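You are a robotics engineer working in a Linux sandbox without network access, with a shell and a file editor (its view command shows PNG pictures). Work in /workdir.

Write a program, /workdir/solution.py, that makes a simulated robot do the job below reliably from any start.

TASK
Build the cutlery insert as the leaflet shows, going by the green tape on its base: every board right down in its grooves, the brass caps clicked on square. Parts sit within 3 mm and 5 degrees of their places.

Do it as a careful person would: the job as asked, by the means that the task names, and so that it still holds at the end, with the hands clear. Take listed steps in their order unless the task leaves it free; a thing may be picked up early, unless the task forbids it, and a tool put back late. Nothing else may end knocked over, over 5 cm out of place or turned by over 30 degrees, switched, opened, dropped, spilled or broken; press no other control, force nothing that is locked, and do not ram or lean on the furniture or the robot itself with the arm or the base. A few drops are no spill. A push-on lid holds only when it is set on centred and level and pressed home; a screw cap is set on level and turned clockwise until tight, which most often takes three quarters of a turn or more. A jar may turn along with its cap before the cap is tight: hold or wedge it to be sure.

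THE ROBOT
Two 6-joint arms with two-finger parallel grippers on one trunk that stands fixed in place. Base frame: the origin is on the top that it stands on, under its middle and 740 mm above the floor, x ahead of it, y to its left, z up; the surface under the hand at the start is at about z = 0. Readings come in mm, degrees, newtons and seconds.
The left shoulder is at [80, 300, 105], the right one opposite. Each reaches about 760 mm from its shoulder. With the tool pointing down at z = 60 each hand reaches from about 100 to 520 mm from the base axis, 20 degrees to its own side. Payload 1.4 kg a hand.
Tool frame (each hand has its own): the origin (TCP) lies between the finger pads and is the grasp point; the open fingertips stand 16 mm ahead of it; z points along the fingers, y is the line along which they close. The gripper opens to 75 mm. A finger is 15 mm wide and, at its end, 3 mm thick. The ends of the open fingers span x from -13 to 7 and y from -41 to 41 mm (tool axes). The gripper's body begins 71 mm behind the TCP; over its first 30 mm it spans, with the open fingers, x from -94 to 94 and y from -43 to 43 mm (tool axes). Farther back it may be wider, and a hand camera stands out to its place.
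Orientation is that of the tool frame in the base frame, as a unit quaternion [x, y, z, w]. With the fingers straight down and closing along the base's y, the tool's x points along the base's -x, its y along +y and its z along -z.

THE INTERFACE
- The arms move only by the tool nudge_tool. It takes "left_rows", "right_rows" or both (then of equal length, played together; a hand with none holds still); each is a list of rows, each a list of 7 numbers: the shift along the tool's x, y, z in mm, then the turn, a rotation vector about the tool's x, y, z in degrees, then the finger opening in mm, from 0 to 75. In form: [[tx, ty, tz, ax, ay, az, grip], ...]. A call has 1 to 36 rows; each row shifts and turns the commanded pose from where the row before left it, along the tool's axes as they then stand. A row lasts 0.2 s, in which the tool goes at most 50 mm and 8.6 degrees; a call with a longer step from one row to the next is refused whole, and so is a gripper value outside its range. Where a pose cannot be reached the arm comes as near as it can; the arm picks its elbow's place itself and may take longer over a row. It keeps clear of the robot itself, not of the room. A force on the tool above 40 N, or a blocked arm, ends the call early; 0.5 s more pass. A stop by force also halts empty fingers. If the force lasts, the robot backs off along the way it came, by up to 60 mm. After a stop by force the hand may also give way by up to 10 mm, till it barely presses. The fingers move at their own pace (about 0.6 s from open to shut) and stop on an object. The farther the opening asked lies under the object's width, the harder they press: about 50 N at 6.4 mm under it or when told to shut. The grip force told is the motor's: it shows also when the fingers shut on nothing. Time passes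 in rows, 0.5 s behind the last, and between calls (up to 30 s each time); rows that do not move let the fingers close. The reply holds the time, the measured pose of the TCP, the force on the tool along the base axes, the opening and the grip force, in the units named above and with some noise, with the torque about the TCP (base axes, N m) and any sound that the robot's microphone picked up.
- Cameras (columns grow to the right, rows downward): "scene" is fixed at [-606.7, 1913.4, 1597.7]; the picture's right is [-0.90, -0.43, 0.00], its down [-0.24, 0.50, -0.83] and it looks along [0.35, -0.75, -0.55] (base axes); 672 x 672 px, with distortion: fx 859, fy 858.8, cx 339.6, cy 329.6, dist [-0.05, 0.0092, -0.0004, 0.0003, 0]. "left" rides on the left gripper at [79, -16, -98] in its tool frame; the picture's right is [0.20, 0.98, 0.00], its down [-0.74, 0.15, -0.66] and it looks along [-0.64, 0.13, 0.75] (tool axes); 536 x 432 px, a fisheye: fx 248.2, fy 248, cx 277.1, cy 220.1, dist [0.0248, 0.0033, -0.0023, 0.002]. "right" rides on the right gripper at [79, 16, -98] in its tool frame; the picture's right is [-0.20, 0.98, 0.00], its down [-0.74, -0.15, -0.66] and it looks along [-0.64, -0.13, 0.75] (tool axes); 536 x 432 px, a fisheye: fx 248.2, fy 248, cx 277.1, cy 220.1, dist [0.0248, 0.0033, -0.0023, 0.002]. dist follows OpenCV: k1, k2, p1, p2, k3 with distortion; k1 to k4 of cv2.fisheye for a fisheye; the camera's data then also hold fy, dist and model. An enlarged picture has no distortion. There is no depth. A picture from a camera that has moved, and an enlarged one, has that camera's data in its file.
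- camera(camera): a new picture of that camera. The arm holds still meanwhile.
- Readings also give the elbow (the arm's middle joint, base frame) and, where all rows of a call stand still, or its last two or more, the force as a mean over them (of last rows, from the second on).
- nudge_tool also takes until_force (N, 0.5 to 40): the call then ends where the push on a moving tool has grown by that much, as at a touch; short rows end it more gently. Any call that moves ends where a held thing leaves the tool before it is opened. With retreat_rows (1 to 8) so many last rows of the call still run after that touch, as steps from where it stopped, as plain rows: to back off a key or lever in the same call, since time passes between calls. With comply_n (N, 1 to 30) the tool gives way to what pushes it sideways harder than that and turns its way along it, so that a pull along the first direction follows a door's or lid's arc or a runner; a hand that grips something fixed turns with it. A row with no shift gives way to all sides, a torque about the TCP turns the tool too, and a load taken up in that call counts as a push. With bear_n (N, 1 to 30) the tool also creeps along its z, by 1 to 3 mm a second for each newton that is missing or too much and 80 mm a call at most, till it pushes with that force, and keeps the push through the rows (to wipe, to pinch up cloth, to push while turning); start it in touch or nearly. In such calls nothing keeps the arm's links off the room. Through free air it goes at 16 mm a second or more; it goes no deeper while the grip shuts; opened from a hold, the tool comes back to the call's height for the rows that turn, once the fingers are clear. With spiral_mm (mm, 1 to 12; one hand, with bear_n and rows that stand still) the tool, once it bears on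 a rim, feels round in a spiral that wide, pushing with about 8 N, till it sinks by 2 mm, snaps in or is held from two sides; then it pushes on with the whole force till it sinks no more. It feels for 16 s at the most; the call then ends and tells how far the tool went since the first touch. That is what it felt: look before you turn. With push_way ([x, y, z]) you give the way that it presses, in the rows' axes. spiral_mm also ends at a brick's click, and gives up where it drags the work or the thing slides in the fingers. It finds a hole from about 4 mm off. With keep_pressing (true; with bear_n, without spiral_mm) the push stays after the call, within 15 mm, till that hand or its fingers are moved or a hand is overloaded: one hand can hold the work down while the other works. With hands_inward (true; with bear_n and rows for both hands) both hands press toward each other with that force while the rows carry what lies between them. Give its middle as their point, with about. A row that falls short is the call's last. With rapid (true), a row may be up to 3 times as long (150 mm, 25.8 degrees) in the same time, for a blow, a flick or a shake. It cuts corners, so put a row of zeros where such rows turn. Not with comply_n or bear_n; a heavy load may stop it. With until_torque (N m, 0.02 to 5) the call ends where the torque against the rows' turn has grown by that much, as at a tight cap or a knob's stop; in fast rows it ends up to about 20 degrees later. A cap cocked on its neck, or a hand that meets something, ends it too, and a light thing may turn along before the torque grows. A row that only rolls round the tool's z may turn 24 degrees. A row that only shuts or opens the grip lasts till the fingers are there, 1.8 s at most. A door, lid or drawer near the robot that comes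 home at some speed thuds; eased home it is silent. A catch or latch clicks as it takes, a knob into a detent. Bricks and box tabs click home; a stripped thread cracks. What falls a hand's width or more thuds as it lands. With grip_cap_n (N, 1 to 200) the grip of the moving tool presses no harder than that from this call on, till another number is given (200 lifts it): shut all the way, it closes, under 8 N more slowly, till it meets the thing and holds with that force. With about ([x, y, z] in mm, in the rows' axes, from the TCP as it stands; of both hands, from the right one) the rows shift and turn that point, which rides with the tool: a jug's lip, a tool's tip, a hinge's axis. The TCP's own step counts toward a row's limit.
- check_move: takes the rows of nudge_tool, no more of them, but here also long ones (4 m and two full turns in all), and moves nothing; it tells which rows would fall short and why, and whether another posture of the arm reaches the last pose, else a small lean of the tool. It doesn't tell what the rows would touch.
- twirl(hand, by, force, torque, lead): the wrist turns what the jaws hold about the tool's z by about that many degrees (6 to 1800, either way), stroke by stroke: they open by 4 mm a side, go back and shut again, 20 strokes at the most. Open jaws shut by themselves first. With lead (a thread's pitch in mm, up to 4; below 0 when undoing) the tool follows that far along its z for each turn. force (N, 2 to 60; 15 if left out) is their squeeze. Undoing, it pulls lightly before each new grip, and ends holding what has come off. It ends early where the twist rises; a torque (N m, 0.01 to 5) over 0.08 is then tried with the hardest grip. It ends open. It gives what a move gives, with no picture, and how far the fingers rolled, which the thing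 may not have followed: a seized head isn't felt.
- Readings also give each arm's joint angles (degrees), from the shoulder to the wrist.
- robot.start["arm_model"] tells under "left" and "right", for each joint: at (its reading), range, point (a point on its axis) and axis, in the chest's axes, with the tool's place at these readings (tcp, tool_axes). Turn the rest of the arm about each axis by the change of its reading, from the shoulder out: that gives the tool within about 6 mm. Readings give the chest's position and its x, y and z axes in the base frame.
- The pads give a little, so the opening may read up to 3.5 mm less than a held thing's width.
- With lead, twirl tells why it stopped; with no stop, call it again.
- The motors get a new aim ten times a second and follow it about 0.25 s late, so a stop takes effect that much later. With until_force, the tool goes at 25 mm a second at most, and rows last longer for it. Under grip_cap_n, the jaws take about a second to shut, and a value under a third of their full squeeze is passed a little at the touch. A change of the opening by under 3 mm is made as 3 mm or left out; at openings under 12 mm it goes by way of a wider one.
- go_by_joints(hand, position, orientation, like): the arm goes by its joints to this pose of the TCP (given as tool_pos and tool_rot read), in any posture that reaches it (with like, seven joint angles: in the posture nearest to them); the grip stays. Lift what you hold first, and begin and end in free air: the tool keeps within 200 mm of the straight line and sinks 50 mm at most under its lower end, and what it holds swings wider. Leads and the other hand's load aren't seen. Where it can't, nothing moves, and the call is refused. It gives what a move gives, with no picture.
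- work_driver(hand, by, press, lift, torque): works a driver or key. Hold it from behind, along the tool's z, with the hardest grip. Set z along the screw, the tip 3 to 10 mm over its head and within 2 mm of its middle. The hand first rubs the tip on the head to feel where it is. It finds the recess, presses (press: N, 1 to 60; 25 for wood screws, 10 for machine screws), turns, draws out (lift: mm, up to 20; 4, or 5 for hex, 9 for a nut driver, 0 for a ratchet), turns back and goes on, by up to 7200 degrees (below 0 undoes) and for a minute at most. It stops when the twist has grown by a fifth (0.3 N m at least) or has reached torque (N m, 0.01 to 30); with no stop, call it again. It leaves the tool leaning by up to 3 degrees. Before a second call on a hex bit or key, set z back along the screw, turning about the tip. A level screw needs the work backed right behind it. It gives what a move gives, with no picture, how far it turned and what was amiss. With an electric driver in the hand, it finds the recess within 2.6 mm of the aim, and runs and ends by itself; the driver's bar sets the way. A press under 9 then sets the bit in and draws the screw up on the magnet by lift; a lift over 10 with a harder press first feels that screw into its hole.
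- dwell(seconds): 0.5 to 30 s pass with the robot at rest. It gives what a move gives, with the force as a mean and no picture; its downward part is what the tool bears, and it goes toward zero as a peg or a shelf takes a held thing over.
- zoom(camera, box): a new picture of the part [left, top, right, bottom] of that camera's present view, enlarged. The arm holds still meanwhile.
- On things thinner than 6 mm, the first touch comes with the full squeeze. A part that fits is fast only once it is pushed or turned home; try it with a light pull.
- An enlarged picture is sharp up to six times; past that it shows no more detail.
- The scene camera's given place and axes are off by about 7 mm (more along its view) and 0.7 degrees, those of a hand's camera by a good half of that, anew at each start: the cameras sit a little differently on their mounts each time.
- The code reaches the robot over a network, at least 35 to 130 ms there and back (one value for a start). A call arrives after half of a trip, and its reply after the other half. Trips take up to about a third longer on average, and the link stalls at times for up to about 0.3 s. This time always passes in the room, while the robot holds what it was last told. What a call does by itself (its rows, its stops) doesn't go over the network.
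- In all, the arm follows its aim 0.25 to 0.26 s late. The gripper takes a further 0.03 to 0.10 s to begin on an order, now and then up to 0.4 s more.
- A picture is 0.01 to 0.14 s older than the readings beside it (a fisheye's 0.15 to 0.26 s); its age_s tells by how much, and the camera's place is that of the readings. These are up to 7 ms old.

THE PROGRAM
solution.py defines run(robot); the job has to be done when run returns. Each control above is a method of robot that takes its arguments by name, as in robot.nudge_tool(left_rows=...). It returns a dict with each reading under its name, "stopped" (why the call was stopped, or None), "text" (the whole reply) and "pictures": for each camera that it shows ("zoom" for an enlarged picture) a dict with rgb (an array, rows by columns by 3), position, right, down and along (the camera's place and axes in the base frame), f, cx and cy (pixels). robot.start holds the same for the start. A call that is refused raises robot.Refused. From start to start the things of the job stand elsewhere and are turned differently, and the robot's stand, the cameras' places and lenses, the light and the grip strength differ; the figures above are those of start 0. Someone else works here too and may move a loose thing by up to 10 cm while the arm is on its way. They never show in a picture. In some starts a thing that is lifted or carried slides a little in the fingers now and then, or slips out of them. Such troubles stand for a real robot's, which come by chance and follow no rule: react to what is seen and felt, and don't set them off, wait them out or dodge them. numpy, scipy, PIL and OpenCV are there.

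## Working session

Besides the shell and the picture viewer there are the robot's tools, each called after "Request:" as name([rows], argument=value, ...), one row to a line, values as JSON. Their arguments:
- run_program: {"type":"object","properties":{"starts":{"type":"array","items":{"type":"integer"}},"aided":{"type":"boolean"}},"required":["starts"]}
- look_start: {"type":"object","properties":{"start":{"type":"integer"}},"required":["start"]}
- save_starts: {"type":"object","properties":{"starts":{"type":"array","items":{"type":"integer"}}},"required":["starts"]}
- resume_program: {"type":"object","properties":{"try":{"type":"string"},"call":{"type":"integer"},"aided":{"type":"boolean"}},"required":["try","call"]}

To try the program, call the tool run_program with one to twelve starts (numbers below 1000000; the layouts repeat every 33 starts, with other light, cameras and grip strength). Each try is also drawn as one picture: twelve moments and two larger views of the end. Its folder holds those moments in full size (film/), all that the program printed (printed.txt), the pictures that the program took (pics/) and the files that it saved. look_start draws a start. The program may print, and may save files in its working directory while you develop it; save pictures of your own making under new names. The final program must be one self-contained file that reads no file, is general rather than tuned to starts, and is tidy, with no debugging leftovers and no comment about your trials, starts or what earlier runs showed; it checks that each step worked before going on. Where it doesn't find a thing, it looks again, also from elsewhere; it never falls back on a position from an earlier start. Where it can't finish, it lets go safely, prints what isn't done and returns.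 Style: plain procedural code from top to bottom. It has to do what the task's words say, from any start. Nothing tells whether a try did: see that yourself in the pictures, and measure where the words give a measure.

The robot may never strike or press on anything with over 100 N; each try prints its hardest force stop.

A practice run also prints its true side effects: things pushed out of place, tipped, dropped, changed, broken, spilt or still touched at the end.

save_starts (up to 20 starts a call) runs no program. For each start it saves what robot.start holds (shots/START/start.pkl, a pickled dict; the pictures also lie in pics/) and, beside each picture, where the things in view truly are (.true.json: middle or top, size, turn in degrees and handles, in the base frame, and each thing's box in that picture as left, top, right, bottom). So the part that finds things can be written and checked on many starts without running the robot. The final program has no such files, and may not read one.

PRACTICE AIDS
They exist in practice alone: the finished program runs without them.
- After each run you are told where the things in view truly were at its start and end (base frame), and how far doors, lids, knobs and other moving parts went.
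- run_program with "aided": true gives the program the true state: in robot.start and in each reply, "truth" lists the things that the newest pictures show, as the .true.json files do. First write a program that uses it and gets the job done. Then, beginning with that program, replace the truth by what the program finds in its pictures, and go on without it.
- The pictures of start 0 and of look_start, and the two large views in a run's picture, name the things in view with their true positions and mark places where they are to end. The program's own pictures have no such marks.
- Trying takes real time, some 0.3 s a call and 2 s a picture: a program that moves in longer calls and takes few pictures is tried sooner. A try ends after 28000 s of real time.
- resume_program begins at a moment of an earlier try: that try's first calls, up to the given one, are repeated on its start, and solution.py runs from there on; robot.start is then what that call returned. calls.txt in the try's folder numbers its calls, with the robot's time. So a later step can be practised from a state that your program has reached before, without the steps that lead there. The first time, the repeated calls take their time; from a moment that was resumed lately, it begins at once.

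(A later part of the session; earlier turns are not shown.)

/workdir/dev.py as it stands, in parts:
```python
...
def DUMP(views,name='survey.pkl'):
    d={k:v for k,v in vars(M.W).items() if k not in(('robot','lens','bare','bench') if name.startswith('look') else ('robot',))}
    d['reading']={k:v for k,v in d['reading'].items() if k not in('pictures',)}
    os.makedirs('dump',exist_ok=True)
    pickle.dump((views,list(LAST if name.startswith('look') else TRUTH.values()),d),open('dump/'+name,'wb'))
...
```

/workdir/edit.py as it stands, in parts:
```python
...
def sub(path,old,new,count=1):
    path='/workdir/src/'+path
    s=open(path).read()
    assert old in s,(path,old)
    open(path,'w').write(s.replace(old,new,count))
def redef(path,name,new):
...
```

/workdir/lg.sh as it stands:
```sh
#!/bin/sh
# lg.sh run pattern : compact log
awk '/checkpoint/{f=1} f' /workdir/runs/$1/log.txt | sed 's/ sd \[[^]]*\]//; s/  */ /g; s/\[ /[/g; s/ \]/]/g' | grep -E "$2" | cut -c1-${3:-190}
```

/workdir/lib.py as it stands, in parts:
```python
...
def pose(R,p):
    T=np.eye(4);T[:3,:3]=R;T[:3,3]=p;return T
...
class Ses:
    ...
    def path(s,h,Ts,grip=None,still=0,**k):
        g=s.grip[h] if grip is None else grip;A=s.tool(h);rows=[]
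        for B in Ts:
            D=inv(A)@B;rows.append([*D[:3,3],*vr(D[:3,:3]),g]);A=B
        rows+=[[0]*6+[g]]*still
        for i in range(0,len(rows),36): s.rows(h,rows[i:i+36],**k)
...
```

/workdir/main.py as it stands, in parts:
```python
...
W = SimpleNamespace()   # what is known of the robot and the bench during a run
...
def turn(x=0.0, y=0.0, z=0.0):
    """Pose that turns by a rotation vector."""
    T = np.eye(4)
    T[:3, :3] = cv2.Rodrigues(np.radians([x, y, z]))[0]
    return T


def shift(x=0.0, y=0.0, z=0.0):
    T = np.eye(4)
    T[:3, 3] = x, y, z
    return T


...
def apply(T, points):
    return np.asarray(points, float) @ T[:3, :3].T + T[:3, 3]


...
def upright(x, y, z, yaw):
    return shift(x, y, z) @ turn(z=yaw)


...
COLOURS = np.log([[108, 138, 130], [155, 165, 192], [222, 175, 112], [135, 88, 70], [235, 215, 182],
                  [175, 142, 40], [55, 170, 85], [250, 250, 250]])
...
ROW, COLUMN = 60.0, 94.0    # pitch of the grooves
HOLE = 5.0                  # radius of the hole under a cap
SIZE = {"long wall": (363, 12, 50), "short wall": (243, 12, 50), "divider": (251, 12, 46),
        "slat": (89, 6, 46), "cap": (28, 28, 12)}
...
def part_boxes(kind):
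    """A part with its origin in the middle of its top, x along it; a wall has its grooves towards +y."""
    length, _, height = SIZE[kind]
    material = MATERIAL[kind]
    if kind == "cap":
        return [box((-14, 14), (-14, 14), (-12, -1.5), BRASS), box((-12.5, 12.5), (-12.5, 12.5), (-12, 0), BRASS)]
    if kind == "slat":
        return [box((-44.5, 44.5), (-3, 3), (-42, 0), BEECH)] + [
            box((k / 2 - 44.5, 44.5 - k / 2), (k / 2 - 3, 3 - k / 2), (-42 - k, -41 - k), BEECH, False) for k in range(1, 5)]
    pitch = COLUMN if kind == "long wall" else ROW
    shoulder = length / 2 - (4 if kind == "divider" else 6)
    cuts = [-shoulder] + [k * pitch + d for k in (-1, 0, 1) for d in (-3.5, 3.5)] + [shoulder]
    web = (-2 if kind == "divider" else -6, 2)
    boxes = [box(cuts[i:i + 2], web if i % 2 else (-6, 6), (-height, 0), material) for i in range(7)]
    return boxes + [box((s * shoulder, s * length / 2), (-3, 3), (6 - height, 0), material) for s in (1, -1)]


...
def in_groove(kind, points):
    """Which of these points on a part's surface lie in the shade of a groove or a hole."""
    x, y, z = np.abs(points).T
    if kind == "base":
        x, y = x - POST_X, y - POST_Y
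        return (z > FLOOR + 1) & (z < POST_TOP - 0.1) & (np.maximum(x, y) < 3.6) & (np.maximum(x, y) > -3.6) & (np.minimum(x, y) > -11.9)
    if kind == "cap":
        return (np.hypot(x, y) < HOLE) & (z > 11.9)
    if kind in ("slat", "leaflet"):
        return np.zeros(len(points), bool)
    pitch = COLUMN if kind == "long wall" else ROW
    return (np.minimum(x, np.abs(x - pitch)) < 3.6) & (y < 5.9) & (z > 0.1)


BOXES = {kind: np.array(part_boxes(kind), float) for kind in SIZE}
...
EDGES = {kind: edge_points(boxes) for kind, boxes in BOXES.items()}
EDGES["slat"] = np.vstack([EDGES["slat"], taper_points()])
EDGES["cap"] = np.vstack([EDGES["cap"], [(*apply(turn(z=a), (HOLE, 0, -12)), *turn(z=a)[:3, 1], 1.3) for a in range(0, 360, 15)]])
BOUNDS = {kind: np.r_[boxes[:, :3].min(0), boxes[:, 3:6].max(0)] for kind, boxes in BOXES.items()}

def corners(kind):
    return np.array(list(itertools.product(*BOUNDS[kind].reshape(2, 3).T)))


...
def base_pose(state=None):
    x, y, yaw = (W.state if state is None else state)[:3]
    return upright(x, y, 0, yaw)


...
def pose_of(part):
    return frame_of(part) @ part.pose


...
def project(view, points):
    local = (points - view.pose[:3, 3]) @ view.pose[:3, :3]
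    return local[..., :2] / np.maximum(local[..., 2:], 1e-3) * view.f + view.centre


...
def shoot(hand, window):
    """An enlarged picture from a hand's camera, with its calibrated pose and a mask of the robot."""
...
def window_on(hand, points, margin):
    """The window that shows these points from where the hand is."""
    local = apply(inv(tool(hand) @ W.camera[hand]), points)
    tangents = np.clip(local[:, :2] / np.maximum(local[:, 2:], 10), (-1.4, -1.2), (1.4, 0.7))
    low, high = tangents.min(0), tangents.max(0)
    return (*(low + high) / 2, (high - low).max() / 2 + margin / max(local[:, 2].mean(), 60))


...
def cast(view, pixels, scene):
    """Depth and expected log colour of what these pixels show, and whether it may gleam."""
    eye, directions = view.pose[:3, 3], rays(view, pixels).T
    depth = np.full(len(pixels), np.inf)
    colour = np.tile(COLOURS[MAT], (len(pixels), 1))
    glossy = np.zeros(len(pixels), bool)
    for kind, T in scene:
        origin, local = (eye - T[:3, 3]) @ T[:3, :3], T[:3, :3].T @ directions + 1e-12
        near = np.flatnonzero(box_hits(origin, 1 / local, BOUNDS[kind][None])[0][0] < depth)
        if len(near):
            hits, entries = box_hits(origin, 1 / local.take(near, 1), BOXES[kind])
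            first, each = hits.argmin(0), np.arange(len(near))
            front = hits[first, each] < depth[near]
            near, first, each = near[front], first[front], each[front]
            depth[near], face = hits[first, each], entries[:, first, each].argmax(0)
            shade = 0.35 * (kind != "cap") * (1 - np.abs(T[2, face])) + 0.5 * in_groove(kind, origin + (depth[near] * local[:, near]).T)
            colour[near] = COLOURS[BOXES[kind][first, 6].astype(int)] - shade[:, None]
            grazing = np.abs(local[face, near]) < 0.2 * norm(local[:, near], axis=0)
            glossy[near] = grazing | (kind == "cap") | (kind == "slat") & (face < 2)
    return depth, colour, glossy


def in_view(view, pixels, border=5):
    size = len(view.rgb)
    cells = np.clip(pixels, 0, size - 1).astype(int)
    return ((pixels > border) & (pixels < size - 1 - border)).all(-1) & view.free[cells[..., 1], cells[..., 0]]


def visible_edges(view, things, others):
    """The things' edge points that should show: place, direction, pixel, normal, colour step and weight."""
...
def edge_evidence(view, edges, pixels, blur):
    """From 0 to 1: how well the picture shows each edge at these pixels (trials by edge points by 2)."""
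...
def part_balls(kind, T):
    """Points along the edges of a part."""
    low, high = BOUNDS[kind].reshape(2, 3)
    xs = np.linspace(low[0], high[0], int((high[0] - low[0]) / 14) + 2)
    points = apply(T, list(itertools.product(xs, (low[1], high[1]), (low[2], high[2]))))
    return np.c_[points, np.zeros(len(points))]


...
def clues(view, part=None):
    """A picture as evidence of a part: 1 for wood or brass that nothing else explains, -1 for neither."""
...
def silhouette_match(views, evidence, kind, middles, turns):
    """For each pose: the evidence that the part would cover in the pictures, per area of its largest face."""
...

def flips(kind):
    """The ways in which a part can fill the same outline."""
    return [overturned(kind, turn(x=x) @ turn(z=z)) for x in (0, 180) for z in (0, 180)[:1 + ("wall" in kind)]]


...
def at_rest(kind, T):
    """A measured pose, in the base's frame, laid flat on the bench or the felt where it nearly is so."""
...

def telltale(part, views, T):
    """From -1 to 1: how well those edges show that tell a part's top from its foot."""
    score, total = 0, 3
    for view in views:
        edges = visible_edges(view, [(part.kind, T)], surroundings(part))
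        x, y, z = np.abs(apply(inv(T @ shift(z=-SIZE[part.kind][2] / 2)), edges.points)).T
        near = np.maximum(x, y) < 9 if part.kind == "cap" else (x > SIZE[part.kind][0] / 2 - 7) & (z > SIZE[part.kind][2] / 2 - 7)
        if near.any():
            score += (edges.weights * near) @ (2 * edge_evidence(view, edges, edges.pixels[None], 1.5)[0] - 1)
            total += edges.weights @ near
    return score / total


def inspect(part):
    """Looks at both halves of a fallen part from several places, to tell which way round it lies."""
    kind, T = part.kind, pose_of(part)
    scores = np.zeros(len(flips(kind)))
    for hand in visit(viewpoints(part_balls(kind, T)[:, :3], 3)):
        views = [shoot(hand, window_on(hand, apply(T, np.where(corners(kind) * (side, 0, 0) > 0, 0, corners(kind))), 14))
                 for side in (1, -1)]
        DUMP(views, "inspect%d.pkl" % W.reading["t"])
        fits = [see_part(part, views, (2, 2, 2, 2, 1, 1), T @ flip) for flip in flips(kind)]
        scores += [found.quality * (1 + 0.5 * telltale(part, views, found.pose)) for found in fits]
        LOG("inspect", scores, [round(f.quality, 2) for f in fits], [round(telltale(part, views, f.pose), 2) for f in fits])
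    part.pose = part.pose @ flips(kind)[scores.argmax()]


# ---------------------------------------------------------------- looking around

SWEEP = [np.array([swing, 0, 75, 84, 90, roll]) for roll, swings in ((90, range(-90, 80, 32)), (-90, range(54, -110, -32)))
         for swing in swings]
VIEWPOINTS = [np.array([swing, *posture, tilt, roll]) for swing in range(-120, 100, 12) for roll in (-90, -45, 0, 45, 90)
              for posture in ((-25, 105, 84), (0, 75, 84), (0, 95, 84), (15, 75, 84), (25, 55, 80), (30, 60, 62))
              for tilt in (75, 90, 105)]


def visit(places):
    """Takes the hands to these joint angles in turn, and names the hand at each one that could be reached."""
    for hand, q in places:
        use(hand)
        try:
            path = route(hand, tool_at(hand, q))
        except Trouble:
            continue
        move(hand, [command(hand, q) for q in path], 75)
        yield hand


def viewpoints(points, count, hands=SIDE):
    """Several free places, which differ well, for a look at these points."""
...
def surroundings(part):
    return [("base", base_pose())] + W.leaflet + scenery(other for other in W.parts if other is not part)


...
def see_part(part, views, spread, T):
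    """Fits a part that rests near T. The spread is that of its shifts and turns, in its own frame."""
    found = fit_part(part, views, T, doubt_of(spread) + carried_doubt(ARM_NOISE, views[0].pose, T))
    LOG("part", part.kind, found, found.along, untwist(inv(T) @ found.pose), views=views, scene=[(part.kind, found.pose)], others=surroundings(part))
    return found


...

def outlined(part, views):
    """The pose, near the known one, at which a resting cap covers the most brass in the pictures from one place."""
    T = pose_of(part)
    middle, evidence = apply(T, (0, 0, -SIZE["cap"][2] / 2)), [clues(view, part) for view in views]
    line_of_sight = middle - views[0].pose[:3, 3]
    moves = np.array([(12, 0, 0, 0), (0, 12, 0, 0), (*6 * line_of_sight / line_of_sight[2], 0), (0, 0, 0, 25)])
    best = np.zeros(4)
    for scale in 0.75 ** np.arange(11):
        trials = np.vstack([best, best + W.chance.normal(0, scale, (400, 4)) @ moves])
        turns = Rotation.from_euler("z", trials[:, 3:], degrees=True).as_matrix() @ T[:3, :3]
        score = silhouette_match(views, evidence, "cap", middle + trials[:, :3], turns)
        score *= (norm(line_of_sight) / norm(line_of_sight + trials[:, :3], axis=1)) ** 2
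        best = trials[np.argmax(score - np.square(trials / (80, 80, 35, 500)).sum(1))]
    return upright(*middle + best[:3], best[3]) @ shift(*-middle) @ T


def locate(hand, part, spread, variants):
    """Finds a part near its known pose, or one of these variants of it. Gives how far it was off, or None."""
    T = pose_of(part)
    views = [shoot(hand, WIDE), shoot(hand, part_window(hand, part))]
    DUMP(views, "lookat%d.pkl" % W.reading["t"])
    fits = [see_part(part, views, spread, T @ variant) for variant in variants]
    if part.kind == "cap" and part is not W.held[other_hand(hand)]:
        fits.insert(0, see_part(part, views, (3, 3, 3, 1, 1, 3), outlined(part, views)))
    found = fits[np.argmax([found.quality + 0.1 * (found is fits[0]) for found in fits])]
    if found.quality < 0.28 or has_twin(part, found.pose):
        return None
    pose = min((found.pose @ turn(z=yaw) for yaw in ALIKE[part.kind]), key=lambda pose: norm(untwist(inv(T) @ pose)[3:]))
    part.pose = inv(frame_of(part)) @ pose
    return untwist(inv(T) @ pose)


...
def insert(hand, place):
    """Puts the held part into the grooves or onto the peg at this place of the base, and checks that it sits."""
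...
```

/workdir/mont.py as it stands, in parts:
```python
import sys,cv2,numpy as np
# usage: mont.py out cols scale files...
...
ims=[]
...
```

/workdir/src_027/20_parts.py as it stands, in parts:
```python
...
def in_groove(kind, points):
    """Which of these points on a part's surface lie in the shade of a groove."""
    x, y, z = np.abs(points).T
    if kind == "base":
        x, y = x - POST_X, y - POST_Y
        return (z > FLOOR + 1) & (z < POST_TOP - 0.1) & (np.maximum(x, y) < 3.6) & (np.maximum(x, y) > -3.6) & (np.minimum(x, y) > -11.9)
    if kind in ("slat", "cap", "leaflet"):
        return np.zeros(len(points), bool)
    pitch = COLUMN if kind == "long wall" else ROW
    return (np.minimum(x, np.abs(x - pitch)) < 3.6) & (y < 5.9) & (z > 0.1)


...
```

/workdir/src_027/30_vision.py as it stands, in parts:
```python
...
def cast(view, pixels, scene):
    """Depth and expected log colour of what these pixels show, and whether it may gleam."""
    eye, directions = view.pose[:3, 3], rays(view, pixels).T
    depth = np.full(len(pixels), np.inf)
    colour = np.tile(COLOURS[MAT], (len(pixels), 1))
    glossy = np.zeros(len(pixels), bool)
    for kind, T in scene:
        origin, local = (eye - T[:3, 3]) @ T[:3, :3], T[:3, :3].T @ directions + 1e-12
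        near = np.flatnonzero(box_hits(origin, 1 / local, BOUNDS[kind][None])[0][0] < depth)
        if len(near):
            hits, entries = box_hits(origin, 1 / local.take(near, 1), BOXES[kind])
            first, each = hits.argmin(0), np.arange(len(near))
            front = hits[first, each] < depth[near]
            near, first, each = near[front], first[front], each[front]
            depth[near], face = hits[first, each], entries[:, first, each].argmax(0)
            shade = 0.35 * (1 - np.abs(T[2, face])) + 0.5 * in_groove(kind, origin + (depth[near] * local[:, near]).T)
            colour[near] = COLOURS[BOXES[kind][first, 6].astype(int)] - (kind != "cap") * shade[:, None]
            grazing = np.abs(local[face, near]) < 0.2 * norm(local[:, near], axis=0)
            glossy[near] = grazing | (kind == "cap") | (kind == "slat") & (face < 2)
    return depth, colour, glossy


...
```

```bash
cd /workdir; ./lg.sh 030_start3 "plan|RETRY|TROUBLE|STOP|check |search|fallen|FORCED|shut|down|press|stand|felt|jammed|DROP|lift|silh|inspect|meeting|ASTRAY|route" 260 | head -90
```

```text
1711 plan cap [567.65 -151.33 11.26] right grip [0. 0. -6.15] -24.00 lean 0 to [-128. -188. 70.] 180.00 cost 12.45 21.33
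1711 jammed 182 7
1711 FORCED 32 17.63
1730 down [-1.88 -2.06 -5.86 0.8 0.04 -0.17] F [-3.4 -1.2 -0.7] 48.10 
1732 down [-1.58 -0.76 -1.46 0.1 -0.21 -0.19] F [0. -0.9 1.6] 48.10 
1734 shut [-2.34 -1.63 -1.54 0.01 -0.27 -0.17] F [-0.5 -0.5 0.6] 27.00 
1736 put down 6.97 [137.98 -465.51 12.] 90.00
1754 stand [2.17 -0.16 1.37 -0.06 0.69 -0.05] F [-0.7 0. 2.4] 27.00 
1758 plan cap [490. -300. 12.] right grip [0. 0. -7.77] -3.00 lean 0 to [-128. -188. 70.] 180.00 cost 8.15 16.74
1758 jammed 182 7
1774 down [-0.97 -0.65 -1.29 0.25 -0.27 -0.06] F [1. 0.5 -0.3] 48.10 
1775 shut [-1.03 -0.11 -0.75 0.37 -0.04 0.17] F [0.6 -0.7 2.1] 27.30 
1778 STOP stopped in row 8 (right hand): the held thing left the tool; the commanded pose is now the measured one [] [-1.1 45.7 53.2 80.1 92. -1.9] [487.61 -302.12 67.85] 0.00
1778 TROUBLE the right hand was stopped: stopped in row 8 (right hand): the held thing left the tool; the commanded pose is now the measured one
1783 search ['cap'] [487.49 -302.16 58.12] 5
1810 silhouette cap 3.51 [485.75 -304.74 4.02] [0. -0. 1.]
1810 silhouette cap 3.51 [485.61 -304.8 4.05] [0. -0. 1.]
1820 inspect [0.5 0.16] [(0.5), (0.29)] [0.0, (-0.9)]
1823 inspect [0.81 0.28] [(0.31), (0.23)] [0.0, (-0.97)]
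1830 inspect [1.81 0.38] [(1.0), (0.18)] [0.0, (-0.94)]
1830 fallen cap [485.07 -305.21 6.] [-0. 0. 1.] 90.11
1830 plan cap [485.07 -305.21 12.] right grip [0. 0. -7.54] -6.00 lean 0 to [-128. -188. 70.] 180.00 cost 6.72 15.61
1830 jammed 182 7
1830 FORCED -40 6.72
1847 down [0.38 0.32 -1.95 0.09 -0.27 0.2] F [0. -0.6 0.8] 48.10 
1849 shut [0.03 -0.02 -1.6 0.2 -0.32 0.23] F [-0.2 -0.3 2.4] 38.20 
1851 put down 4.53 [98. -464.24 12.] 120.00
1865 stand [2.39 0.3 2.47 0.23 0.19 0.12] F [0.1 -0.6 1.7] 38.20 
1870 plan cap [450. -300. 12.] right grip [0. 0. -7.54] -6.00 lean 0 to [-128. -188. 70.] -90.00 cost 7.00 15.61
1870 jammed 182 7
1884 down [0.06 -1.06 -1.86 -0.05 -0.57 -0.13] F [-0.6 0.9 0.5] 48.10 
1885 shut [-0.37 -0.76 -1.11 0.02 -0.46 0.07] F [0.5 -0.2 0.8] 27.30 
1907 felt [-1.6 -0.64 -8.78 0.36 -0.4 -0.25] F [0.6 0.1 7.1] 27.30 
1910 press 8 [-0.97 0.21 -0.77 0.08 -0.29 -0.15] F [-0.3 0.6 9.2] 27.30 
1912 press 12 [-1.31 0.81 -0.43 -0.01 -0.37 -0.31] F [0. -0.6 13.6] 27.30 
1913 press 16 [-1.07 0.89 0.95 -0.08 -0.45 -0.31] F [0.2 0.5 15.7] 27.30 snap
1918 check [0.75 0.05 0.35] 0.84 true -
1918 plan cap [579.57 552.1 12.1] left grip [0. 0. -5.92] -27.00 lean 0 to [-128. 188. 70.] 90.00 cost 10.17 27.47
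1918 jammed 182 7
1950 down [-10.23 -0.19 -7.18 -0.16 -2.03 0.1] F [2.1 1.1 0.6] 48.10 
1951 down [-2.11 0.28 0.1 -0.08 -0.79 -0.34] F [-0.1 0.2 0.9] 48.10 
1953 shut [-1.22 0.07 -0.55 0.01 -0.63 -0.34] F [-2.3 -0.6 -0.4] 27.00 
1966 DROP [420. 480. 90. 90.73 90.73 52.38]
1968 TROUBLE a cap is not in the fingers
1971 search ['cap'] [420.77 485.24 86.25] 5
2006 silhouette cap 1.66 [441.06 463.9 15.24] [0.1 0.99 0.05]
2020 inspect [0.51 0.37] [(0.51), (0.37)] [0.0, 0.0]
2023 inspect [0.92 0.88] [(0.57), (0.51)] [(-0.55), 0.0]
2032 inspect [1.33 1.44] [(0.64), (0.56)] [(-0.72), 0.0]
2032 fallen cap [440.56 464.06 14.] [0. -1. -0.] 75.77
2032 lift 105.53 left [440.43 463.52 36.49 -109.55 140.81 1.91] [-0. -1. -0.] 0
2047 down [-0.72 1.61 -1.76 -0.21 0.13 -0.32] F [1.2 0.3 0.] 32.50 
2049 shut [-1.72 0.11 -1.02 0.26 -0.09 -0.34] F [0.5 0.4 0.8] 10.90 
2051 meeting 11.25 18 [348.34 -57.99 190.48 26.06 21.7 -132.95] [0. 0. -7.54 -124.19 124.19 6.51] [65.42 -0.87 146.27 -48.88 108.34 -111.32] [28.32 2.34 90.92 64.36 82.71 77.3]
2084 down [0.17 1.71 1.21 -0.2 0.13 0.16] F [0.4 0.2 0.4] 48.10 
2086 shut [-1.6 0.86 2.6 0.05 -0.41 0.33] F [-1.1 0.8 0.7] 27.60 
2103 put down 7.44 [21.91 -341.74 12.] -120.00
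2118 stand [-0.04 -1.6 1.56 0.27 -0.17 -0.06] F [0.6 -0.2 2.8] 27.30 
2122 plan cap [370. -180. 12.] left grip [0. 0. -5.69] -30.00 lean 0 to [-128. 188. 70.] 0.00 cost 9.97 32.06
2122 jammed 182 7
2132 route left 5 0.65 67 [-80. -10.6 85.6 79.4 90.1 -0.4] [61.98 65.15 24. 73.97 104.96 29.89]
2149 TROUBLE a cap is not where it was
2154 search ['cap'] [370. -180. 12.] 5
2198 silhouette cap 2.30 [321.02 -103.34 14.35] [0.08 -0.91 0.4]
2198 silhouette cap 2.30 [321.18 -103.38 14.39] [-0.92 -0.09 0.39]
2198 silhouette cap 2.13 [321.53 -103.92 11.52] [0.29 0.11 0.95]
2219 inspect [0.2 0.07] [(0.2), (0.15)] [0.0, (-1.07)]
2239 inspect [0.34 0.18] [(0.14), (0.13)] [0.0, (-0.38)]
2244 inspect [0.6 0.44] [(0.26), (0.27)] [0.0, (-0.08)]
2244 fallen cap [321.52 -103.33 14.52] [-0.87 -0.11 0.49] 141.63
2244 lift 55.69 right [316.25 -102.6 30.85 -170.46 42.68 -21.35] [0. 0. 1.] 0
2255 STOP stopped in row 13 (right hand): the force on the tool passed its limit at 47 N (the readings are from after the stop); the commanded pose is now the measured one [] [45.9 32.3 81.5 90.6 81.3 -91.2] [286.87 -80.19 56.92] 43.90
2255 TROUBLE the right hand was stopped: stopped in row 13 (right hand): the force on the tool passed its limit at 47 N (the readings are from after the stop); the commanded pose is now the measured one
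2257 STOP None ['right hand out of reach, approached as far as the arm can: row 1 (row 1: joint 4 at its end (1 is at the shoulder); short by 23.0 mm and 5.0 degrees)'] [45.9 32.3 81.4 89.9 81.4 -91.2] [288.85 -78.29 55.79] 47.80
2257 TROUBLE the right hand was stopped: out of reach
2259 STOP None ['right hand out of reach, approached as far as the arm can: row 1 (row 1: joint 4 at its end (1 is at the shoulder); short by 19.0 mm and 4.0 degrees)'] [45.9 32.3 81.4 89.9 81.4 -91.2] [288.85 -78.29 55.79] 47.80
2259 TROUBLE the right hand was stopped: out of reach
2260 STOP None ['right hand out of reach, approached as far as the arm can: row 1 (row 1: joint 4 at its end (1 is at the shoulder); short by 18.0 mm and 4.0 degrees)'] [45.9 32.3 81.4 89.9 81.4 -91.2] [288.95 -78.29 55.79] 47.80
2260 TROUBLE the right hand was stopped: out of reach
2262 STOP None ['right hand out of reach, approached as far as the arm can: row 1 (row 1: joint 4 at its end (1 is at the shoulder); short by 19.0 mm and 4.0 degrees)'] [45.9 32.3 81.4 89.9 81.4 -91.2] [288.95 -78.29 55.79] 48.10
2262 TROUBLE the right hand was stopped: out of reach
2263 STOP None ['right hand out of reach, approached as far as the arm can: row 1 (row 1: joint 4 at its end (1 is at the shoulder); short by 21.0 mm and 4.0 degrees)'] [45.9 32.3 81.4 89.9 81.4 -91.2] [288.95 -78.19 55.79] 47.80
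2263 TROUBLE the right hand was stopped: out of reach
2265 STOP None ['right hand out of reach, approached as far as the arm can: row 1 (row 1: joint 4 at its end (1 is at the shoulder); short by 20.0 mm and 4.0 degrees)'] [45.9 32.3 81.4 89.9 81.4 -91.3] [288.95 -78.19 55.79] 47.80
2265 TROUBLE the right hand was stopped: out of reach
2267 STOP None ['right hand out of reach, approached as far as the arm can: row 1 (row 1: joint 4 at its end (1 is at the shoulder); short by 19.0 mm and 4.0 degrees)'] [45.9 32.3 81.4 89.9 81.4 -91.3] [288.95 -78.19 55.79] 47.80
2267 TROUBLE the right hand was stopped: out of reach
2268 STOP None ['right hand out of reach, approached as far as the arm can: row 1 (row 1: joint 4 at its end (1 is at the shoulder); short by 10.0 mm and 2.0 degrees)'] [45.9 32.3 81.4 89.9 81.4 -91.3] [288.95 -78.19 55.79] 47.80
```

View /workdir/runs/030_start3/film.png

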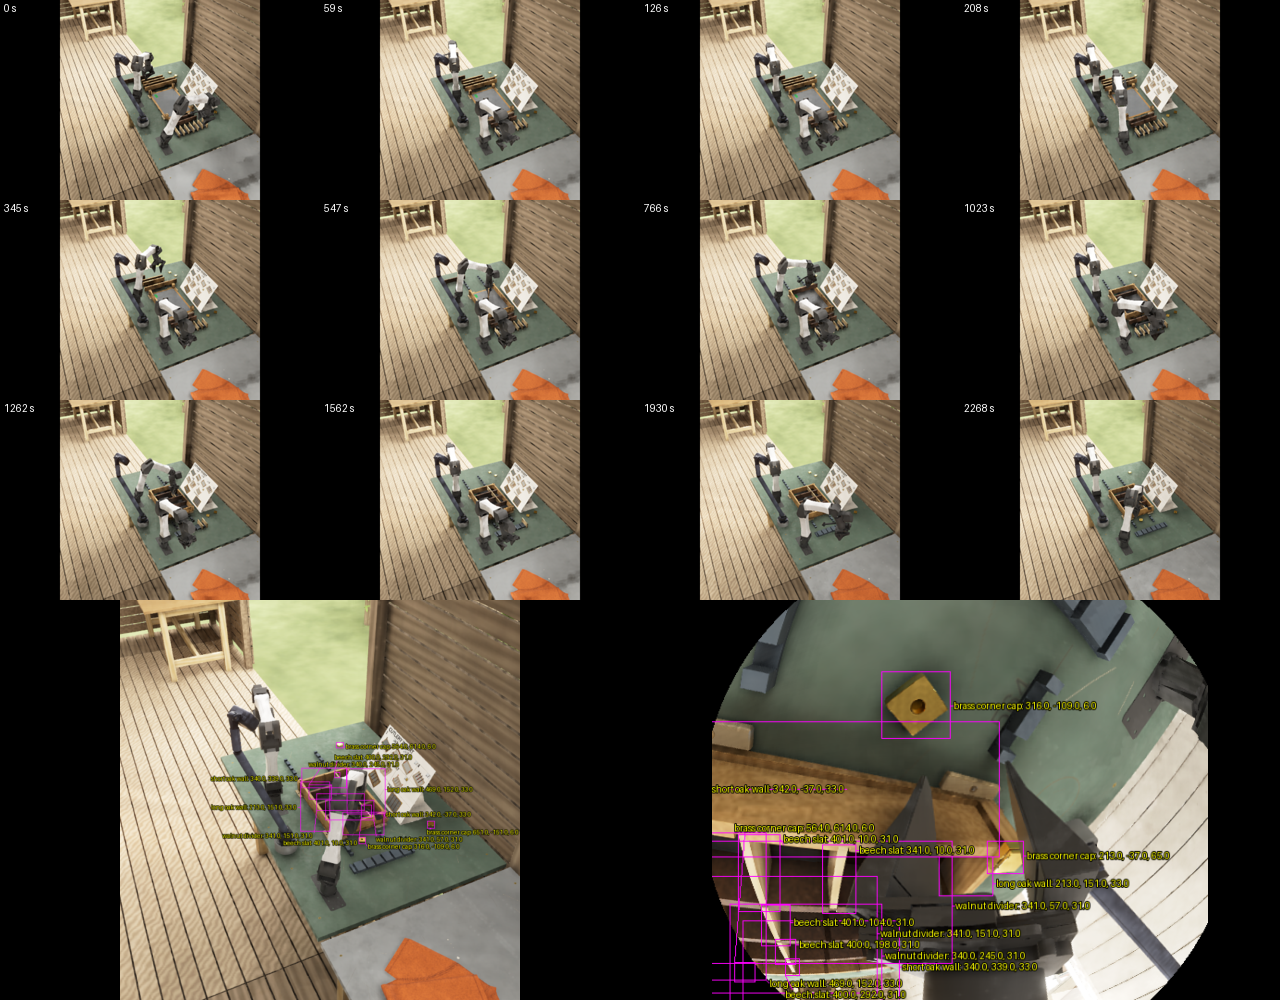

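```bash
cd /workdir; ls runs/030_start3/dump | grep -v look; grep -nE "^2(0[0-3]|1[4-9]|2[0-4])" runs/030_start3/log.txt | sed 's/ sd \[[^]]*\]//; s/  */ /g' | cut -c1-150 | grep -E "part|insp|hue" | head -60
```

```text
inspect1819.pkl
inspect1823.pkl
inspect1829.pkl
inspect2020.pkl
inspect2023.pkl
inspect2031.pkl
inspect2219.pkl
inspect2239.pkl
inspect2243.pkl
search1809.pkl
search2006.pkl
search2197.pkl
115:2006 [059] part cap share 0.74 n 87 0.74 [ 0.22 2.19 -0.41 -0.18 -0.44 -3.21]
116:2006 [060] part cap share 0.73 n 83 0.73 [-0.05 -2.75 1.77 -0.52 -0.29 2.35]
117:2006 hue 0.06
118:2020 [061] part cap share 0.66 n 83 0.66 [ 4.29 -1.82 -1.1 -0.86 0.97 0.32]
119:2020 [062] part cap share 0.55 n 68 0.55 [ 3.61 -1.22 1.17 -1.66 -0.54 -0.52]
120:2020 inspect [0.51 0.37] [(0.51), (0.37)] [0.0, 0.0]
121:2023 [063] part cap share 0.72 n 119 0.72 [ 1.57 -4.72 0.16 1.09 -0.34 0.14]
122:2023 [064] part cap share 0.67 n 80 0.67 [-0.17 1.54 1.02 -0.94 0.16 0.09]
123:2023 inspect [0.92 0.88] [(0.57), (0.51)] [(-0.55), 0.0]
124:2032 [065] part cap share 0.76 n 127 0.76 [ 0.03 -3.79 2.91 0.05 0.4 0.63]
125:2032 [066] part cap share 0.70 n 86 0.70 [ 1.11 1.39 -1.68 -0.72 0.01 0.08]
126:2032 inspect [1.33 1.44] [(0.64), (0.56)] [(-0.72), 0.0]
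157:2149 [082] part cap share 0.00 n 0 0.00 [-0.06 0.03 0.01 0. 0. 0. ]
158:2149 [083] part cap share 0.00 n 0 0.00 [-0.16 0. 0.03 0. 0.01 -0.03]
164:2198 [084] part cap share 0.52 n 71 0.52 [ 0.21 -0.81 -0.42 5.5 0.21 -0.77]
165:2198 [085] part cap share 0.48 n 67 0.48 [0.16 0.48 0.87 6.35 1.6 0.73]
166:2198 [086] part cap share 0.54 n 72 0.54 [-0.87 -0.24 -0.26 0.33 -6.31 -1.66]
167:2198 [087] part cap share 0.50 n 70 0.50 [-0.18 0.06 0.66 -1.16 7.65 3.04]
168:2198 [088] part cap share 0.52 n 75 0.52 [ 1.05 -0.88 2.23 -5.48 3.18 1.21]
169:2198 [089] part cap share 0.53 n 77 0.53 [ 0.78 -2.84 -1.6 0.24 2.03 2.64]
170:2198 hue 0.22
171:2219 [090] part cap share 0.36 n 49 0.36 [-0.79 -0.15 -1.4 -2.63 0.8 0.78]
172:2219 [091] part cap share 0.29 n 54 0.29 [ 0.46 0.88 -0.49 -1.09 0.12 -0.14]
173:2219 inspect [0.2 0.07] [(0.2), (0.15)] [0.0, (-1.07)]
174:2239 [092] part cap share 0.28 n 34 0.28 [-0.77 0.11 -0.66 0.72 -0.38 -0.05]
175:2239 [093] part cap share 0.27 n 50 0.27 [-0.83 -0.53 1.11 0.69 0.52 0.23]
176:2239 inspect [0.34 0.18] [(0.14), (0.13)] [0.0, (-0.38)]
177:2244 [094] part cap share 0.43 n 52 0.43 [ 1.1 -4.27 0.24 -2.31 0.01 -0.57]
178:2244 [095] part cap share 0.45 n 76 0.45 [ 0.41 2.5 0.58 -2.52 0.26 0.44]
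179:2244 inspect [0.6 0.44] [(0.26), (0.27)] [0.0, (-0.08)]
```

```bash
cd /workdir/runs/030_start3/ov; python /workdir/mont.py /tmp/m.jpg 2 0.52 061.jpg 063.jpg 065.jpg 082.jpg 090.jpg 094.jpg; python /workdir/mont.py /tmp/m2.jpg 1 0.7 086.jpg 089.jpg
```

```text
(no output)
```

View /tmp/m.jpg

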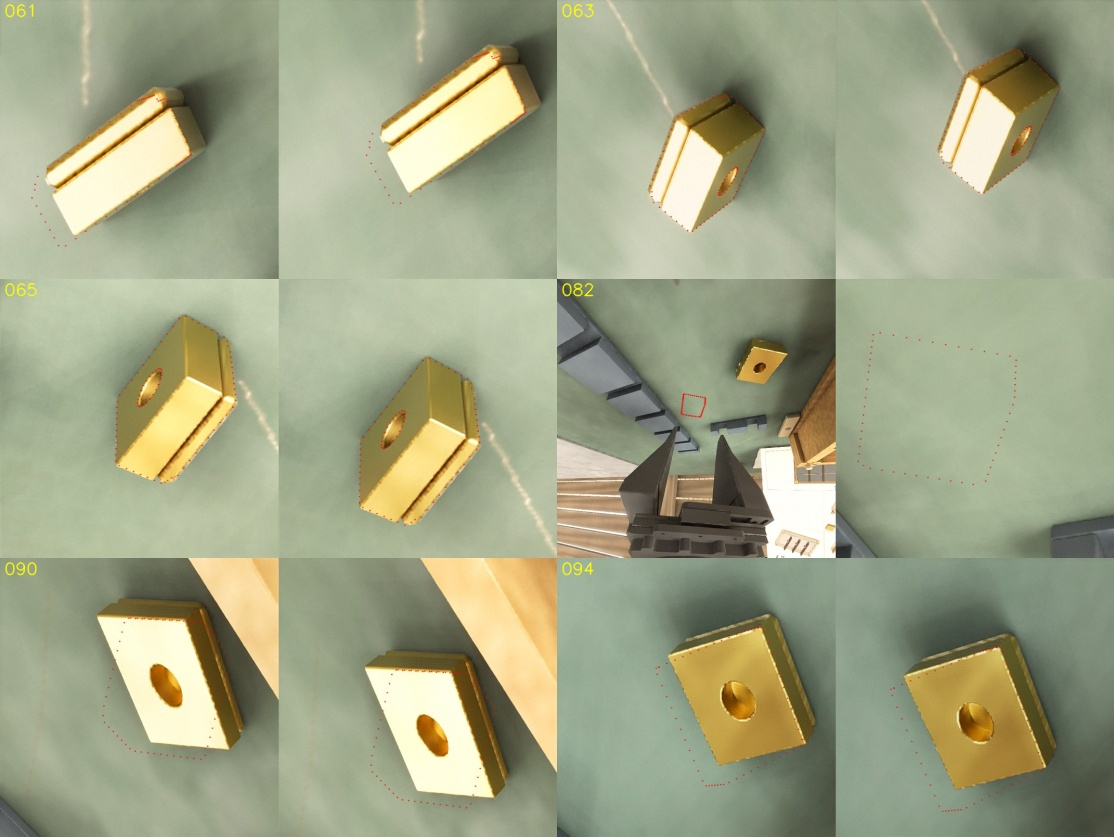

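```bash
cd /workdir; cat > /tmp/e1.py <<'EOF'
import sys; sys.path.insert(0,'/workdir')
from edit import *
# the hole leaves the edge model again
sub('20_parts.py','''    if kind == "cap":
        return (np.hypot(x, y) < HOLE) & (z > 11.9)
    if kind in ("slat", "leaflet"):
''','''    if kind in ("slat", "cap", "leaflet"):
''')
sub('20_parts.py','''lie in the shade of a groove or a hole."""''','''lie in the shade of a groove."""''')
sub('20_parts.py','''HOLE = 5.0                  # radius of the hole under a cap
''','')
sub('20_parts.py','''EDGES["cap"] = np.vstack([EDGES["cap"], [(*apply(turn(z=a), (HOLE, 0, -12)), *turn(z=a)[:3, 1], 1.3) for a in range(0, 360, 15)]])
''','')
sub('30_vision.py','''            shade = 0.35 * (kind != "cap") * (1 - np.abs(T[2, face])) + 0.5 * in_groove(kind, origin + (depth[near] * local[:, near]).T)
            colour[near] = COLOURS[BOXES[kind][first, 6].astype(int)] - shade[:, None]
''','''            shade = 0.35 * (1 - np.abs(T[2, face])) + 0.5 * in_groove(kind, origin + (depth[near] * local[:, near]).T)
            colour[near] = COLOURS[BOXES[kind][first, 6].astype(int)] - (kind != "cap") * shade[:, None]
''')
redef('60_handle.py','outlined','')
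sub('60_handle.py','outlined(part, views))','outlined(part, views, T))')
sub('56_fallen.py','''def flips(''','''def outlined(part, views, T):
    """The pose near T at which a resting cap covers the most brass in the pictures from one place."""
    middle, evidence = apply(T, (0, 0, -SIZE["cap"][2] / 2)), [clues(view, part) for view in views]
    line_of_sight = middle - views[0].pose[:3, 3]
    moves = np.array([(12, 0, 0, 0), (0, 12, 0, 0), (*6 * line_of_sight / line_of_sight[2], 0), (0, 0, 0, 25)])
    best = np.zeros(4)
    for scale in 0.75 ** np.arange(11):
        trials = np.vstack([best, best + W.chance.normal(0, scale, (400, 4)) @ moves])
        turns = Rotation.from_euler("z", trials[:, 3:], degrees=True).as_matrix() @ T[:3, :3]
        score = silhouette_match(views, evidence, "cap", middle + trials[:, :3], turns)
        score *= (norm(line_of_sight) / norm(line_of_sight + trials[:, :3], axis=1)) ** 2
        best = trials[np.argmax(score - np.square(trials / (80, 80, 35, 500)).sum(1))]
    return upright(*middle + best[:3], best[3]) @ shift(*-middle) @ T


def flips(''')
redef('56_fallen.py','telltale','''
def foot_shows(part, view, T):
    """From -1 to 1: how well those edges show that tell a board's top from its foot."""
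    edges = visible_edges(view, [(part.kind, T)], surroundings(part))
    x, _, z = np.abs(apply(inv(T @ shift(z=-SIZE[part.kind][2] / 2)), edges.points)).T
    weights = edges.weights * (x > SIZE[part.kind][0] / 2 - 7) * (z > SIZE[part.kind][2] / 2 - 7)
    return weights @ (2 * edge_evidence(view, edges, edges.pixels[None], 1.5)[0] - 1) / (weights.sum() + 2) if weights.any() else 0


def hole_shows(view, T):
    """From -1 to 1: whether a cap in this pose shows a hole in its underside, or none in its top."""
    eye = apply(inv(T), view.pose[:3, 3])
    facing = (eye[2] + 6) / norm(eye)
    x, y = np.mgrid[-8:8.1:0.5, -8:8.1:0.5]
    pixels = project(view, apply(T, np.dstack([x, y, np.full(x.shape, -12.0 * (facing < 0))])))
    face = np.log(cv2.remap(cv2.GaussianBlur(view.rgb, (0, 0), 1.2), np.float32(pixels), None, cv2.INTER_LINEAR) + 20.0)
    rough = np.percentile(norm(face - cv2.GaussianBlur(face, (0, 0), 3), axis=2)[np.hypot(x, y) < 7], 80)
    LOG("hole", facing, rough)
    return np.clip(np.log(rough / 0.04 + 0.01), -1, 1) * np.clip(-2 * facing, -1, 1) * in_view(view, pixels).all() * (abs(facing) > 0.2)
''')
redef('56_fallen.py','inspect','''
def inspect(part):
    """Looks at both halves of a fallen part from several places, to tell which way round it lies."""
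    kind, T = part.kind, pose_of(part)
    poses = [T]
    if kind == "cap":
        x, y, z = apply(T, (0, 0, -6))
        floor = max(z - np.abs(T[2, :3]) @ SIZE[kind] / 2 - 3, 0)
        poses += [upright(x, y, floor + 12, 0)] + [upright(x, y, floor + 14, yaw) @ turn(x=90) @ shift(z=6) for yaw in (0, 90)]
    looks = []
    for hand in visit(viewpoints(part_balls(kind, T)[:, :3], 4)):
        halves = [np.where(corners(kind) * (side, 0, 0) > 0, 0, corners(kind)) for side in (1, -1)]
        views = [shoot(hand, window_on(hand, apply(T, points), 18)) for points in ([corners(kind)] if kind == "cap" else halves)]
        DUMP(views, "inspect%d.pkl" % W.reading["t"])
        looks.append(views)
    return judge(part, poses, looks)


def judge(part, poses, looks):
    """Gives a part the pose, among these and their flips, that the pictures bear out best, and tells how well they do."""
    options = []
    for T in poses:
        starts = [outlined(part, views, T) if part.kind == "cap" else T for views in looks]
        for flip in flips(part.kind):
            fits = [see_part(part, views, (2, 2, 2, 2, 2, 2) if part.kind == "cap" else (2, 2, 2, 2, 1, 1), start @ flip)
                    for views, start in zip(looks, starts)]
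            signs = [hole_shows(view, found.pose) if part.kind == "cap" else foot_shows(part, view, found.pose)
                     for views, found in zip(looks, fits) for view in views]
            quality = np.mean(sorted(found.quality for found in fits)[-3:] or 0)
            options.append((quality * (1 + 0.5 * np.mean(signs or 0)), quality, max(fits, key=lambda found: found.quality, default=None)))
            LOG("inspect", options[-1][:2], np.array([found.quality for found in fits]), np.array(signs))
    _, quality, found = max(options, key=lambda option: option[0])
    if found:
        part.pose = at_rest(part.kind, inv(base_pose()) @ found.pose)
    return quality
''')
EOF
python /tmp/e1.py; sh build.sh; python strip.py
cat > /tmp/c2.py <<'EOF'
import sys; sys.path.insert(0,'/workdir')
import main,pickle,cv2,numpy as np,dev,os,glob,time,copy
from main import *
os.makedirs('/tmp/o/c',exist_ok=True);os.chdir('/tmp/o/c');open('log.txt','w')
for run,ts in (('030_start3',(1819,1823,1829)),('030_start3',(2020,2023,2031)),('030_start3',(2219,2239,2243))):
    L=[pickle.load(open('/workdir/runs/%s/dump/inspect%d.pkl'%(run,t),'rb')) for t in ts]
    vars(W).update(L[0][2]);part=W.parts[-1];T=pose_of(part);kind=part.kind
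    x, y, z = apply(T, (0, 0, -6))
    floor = max(z - np.abs(T[2, :3]) @ SIZE[kind] / 2 - 3, 0)
    poses =[T]+ [upright(x, y, floor + 12, 0)] + [upright(x, y, floor + 14, yaw) @ turn(x=90) @ shift(z=6) for yaw in (0, 90)]
    t=time.time();q=judge(part,poses,[l[0][:1] for l in L]);print(q,pose_of(part)[:3,3],pose_of(part)[:3,2],time.time()-t)
EOF
python /tmp/c2.py; grep -E "inspect|hole" /tmp/o/c/log.txt | sed 's/^[0-9]* *//' | tr '\n' ' ' | sed 's/\(inspect[^h]*\)/\1\n/g; s/hole //g; s/\(\.[0-9][0-9]\)[0-9]*/\1/g'
```

```text
2092 lines, longest 141
unused ['MISTAKEN', 'edge_points', 'grip_choices', 'part_boxes', 'run', 'side_grip_choices']
0.6845823081448037 [ 487.35 -305.2    12.  ] [-0.  0.  1.] 2.4019696712493896
0.5844129533526778 [449.04 462.52  14.  ] [ 0.97 -0.23  0.  ] 2.3974368572235107
0.8604684760018232 [ 323.22 -103.55    0.  ] [ 0. -0. -1.] 1.4677321910858154
0.89 0.03 1.01 0.02 0.79 0.00 inspect ((0.92), (0.68)) [0.68 0.37 1.  ] [0.41 0.71 1.  ] 
-0.87 0.03 -0.96 0.02 -0.76 0.00 inspect ((0.34), (0.52)) [0.32 0.26 1.  ] [-0.39 -0.75 -1.  ] 
0.90 0.03 1.01 0.02 0.79 0.00 inspect ((0.76), (0.56)) [0.32 0.37 1.  ] [0.38 0.72 1.  ] 
-0.87 0.03 -0.96 0.02 -0.76 0.00 inspect ((0.30), (0.47)) [0.24 0.26 0.91] [-0.4  -0.74 -1.  ] 
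-0.47 0.03 -0.18 0.02 0.62 0.33 inspect ((0.21), (0.26)) [0.21 0.25 0.35] [-0.18 -0.   -1.  ] 
0.47 0.07 0.18 0.02 -0.64 0.22 inspect ((0.36), (0.33)) [0.2  0.25 0.56] [-0.51  0.    1.  ] 
-0.46 0.03 -0.16 0.02 -0.60 0.21 inspect ((0.26), (0.23)) [0.22 0.18 0.31] [-0.41 -0.    1.  ] 
0.48 0.08 0.17 0.02 0.61 0.32 inspect ((0.18), (0.26)) [0.21 0.26 0.32] [-0.67  0.   -1.  ] 
-0.01 0.06 -0.16 0.23 -0.26 0.23 inspect ((0.63), (0.58)) [0.37 0.52 0.86] [0.   0.   0.51] 
0.00 0.07 0.17 0.21 0.25 0.24 inspect ((0.44), (0.48)) [0.32 0.57 0.56] [-0.   -0.   -0.51] 
1.00 0.26 0.83 0.31 0.87 0.26 inspect ((0.05), (0.11)) [0.28 0.   0.05] [-1. -1. -1.] 
-0.96 0.26 -0.81 0.37 -0.84 0.25 inspect ((0.20), (0.13)) [0.36 0.   0.05] [1. 1. 1.] 
-0.03 0.10 -0.16 0.23 -0.25 0.24 inspect ((0.53), (0.49)) [0.22 0.5  0.76] [0.   0.   0.49] 
0.01 0.06 0.17 0.21 0.25 0.23 inspect ((0.44), (0.48)) [0.36 0.57 0.54] [-0.  -0.  -0.5] 
-0.03 0.10 -0.16 0.25 -0.24 0.24 inspect ((0.55), (0.51)) [0.3  0.56 0.69] [0.   0.   0.48] 
0.01 0.06 0.16 0.20 0.24 0.21 inspect ((0.44), (0.47)) [0.41 0.53 0.5 ] [-0.   -0.   -0.48] 
0.59 0.35 0.83 0.39 0.85 0.12 inspect ((0.14), (0.28)) [0.22 0.37 0.27] [-1. -1. -1.] 
-0.58 0.41 -0.81 0.40 -0.83 0.18 inspect ((0.39), (0.26)) [0.15 0.37 0.27] [1. 1. 1.] 
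0.76 0.64 0.89 0.71 0.86 0.42 inspect ((0.45), (0.90)) [0.93 0.92 0.86] [-1. -1. -1.] 
-0.74 0.65 -0.85 0.69 -0.83 0.43 inspect ((1.29), (0.86)) [0.89 0.86 0.83] [1. 1. 1.] 
-0.63 0.30 0.48 0.01 0.51 0.04 inspect ((0.16), (0.12)) [0.23 0.12 0.03] [ 1.    0.97 -0.03] 
0.64 0.37 -0.49 0.01 -0.49 0.04 inspect ((0.08), (0.12)) [0.2  0.13 0.05] [-1.   -0.97 -0.08] 
0.64 0.36 -0.48 0.01 -0.51 0.03 inspect ((0.08), (0.13)) [0.16 0.13 0.13] [-1.   -0.97 -0.26] 
-0.61 0.31 0.48 0.01 0.52 0.03 inspect ((0.22), (0.16)) [0.26 0.12 0.13] [1.   0.96 0.13] 
```

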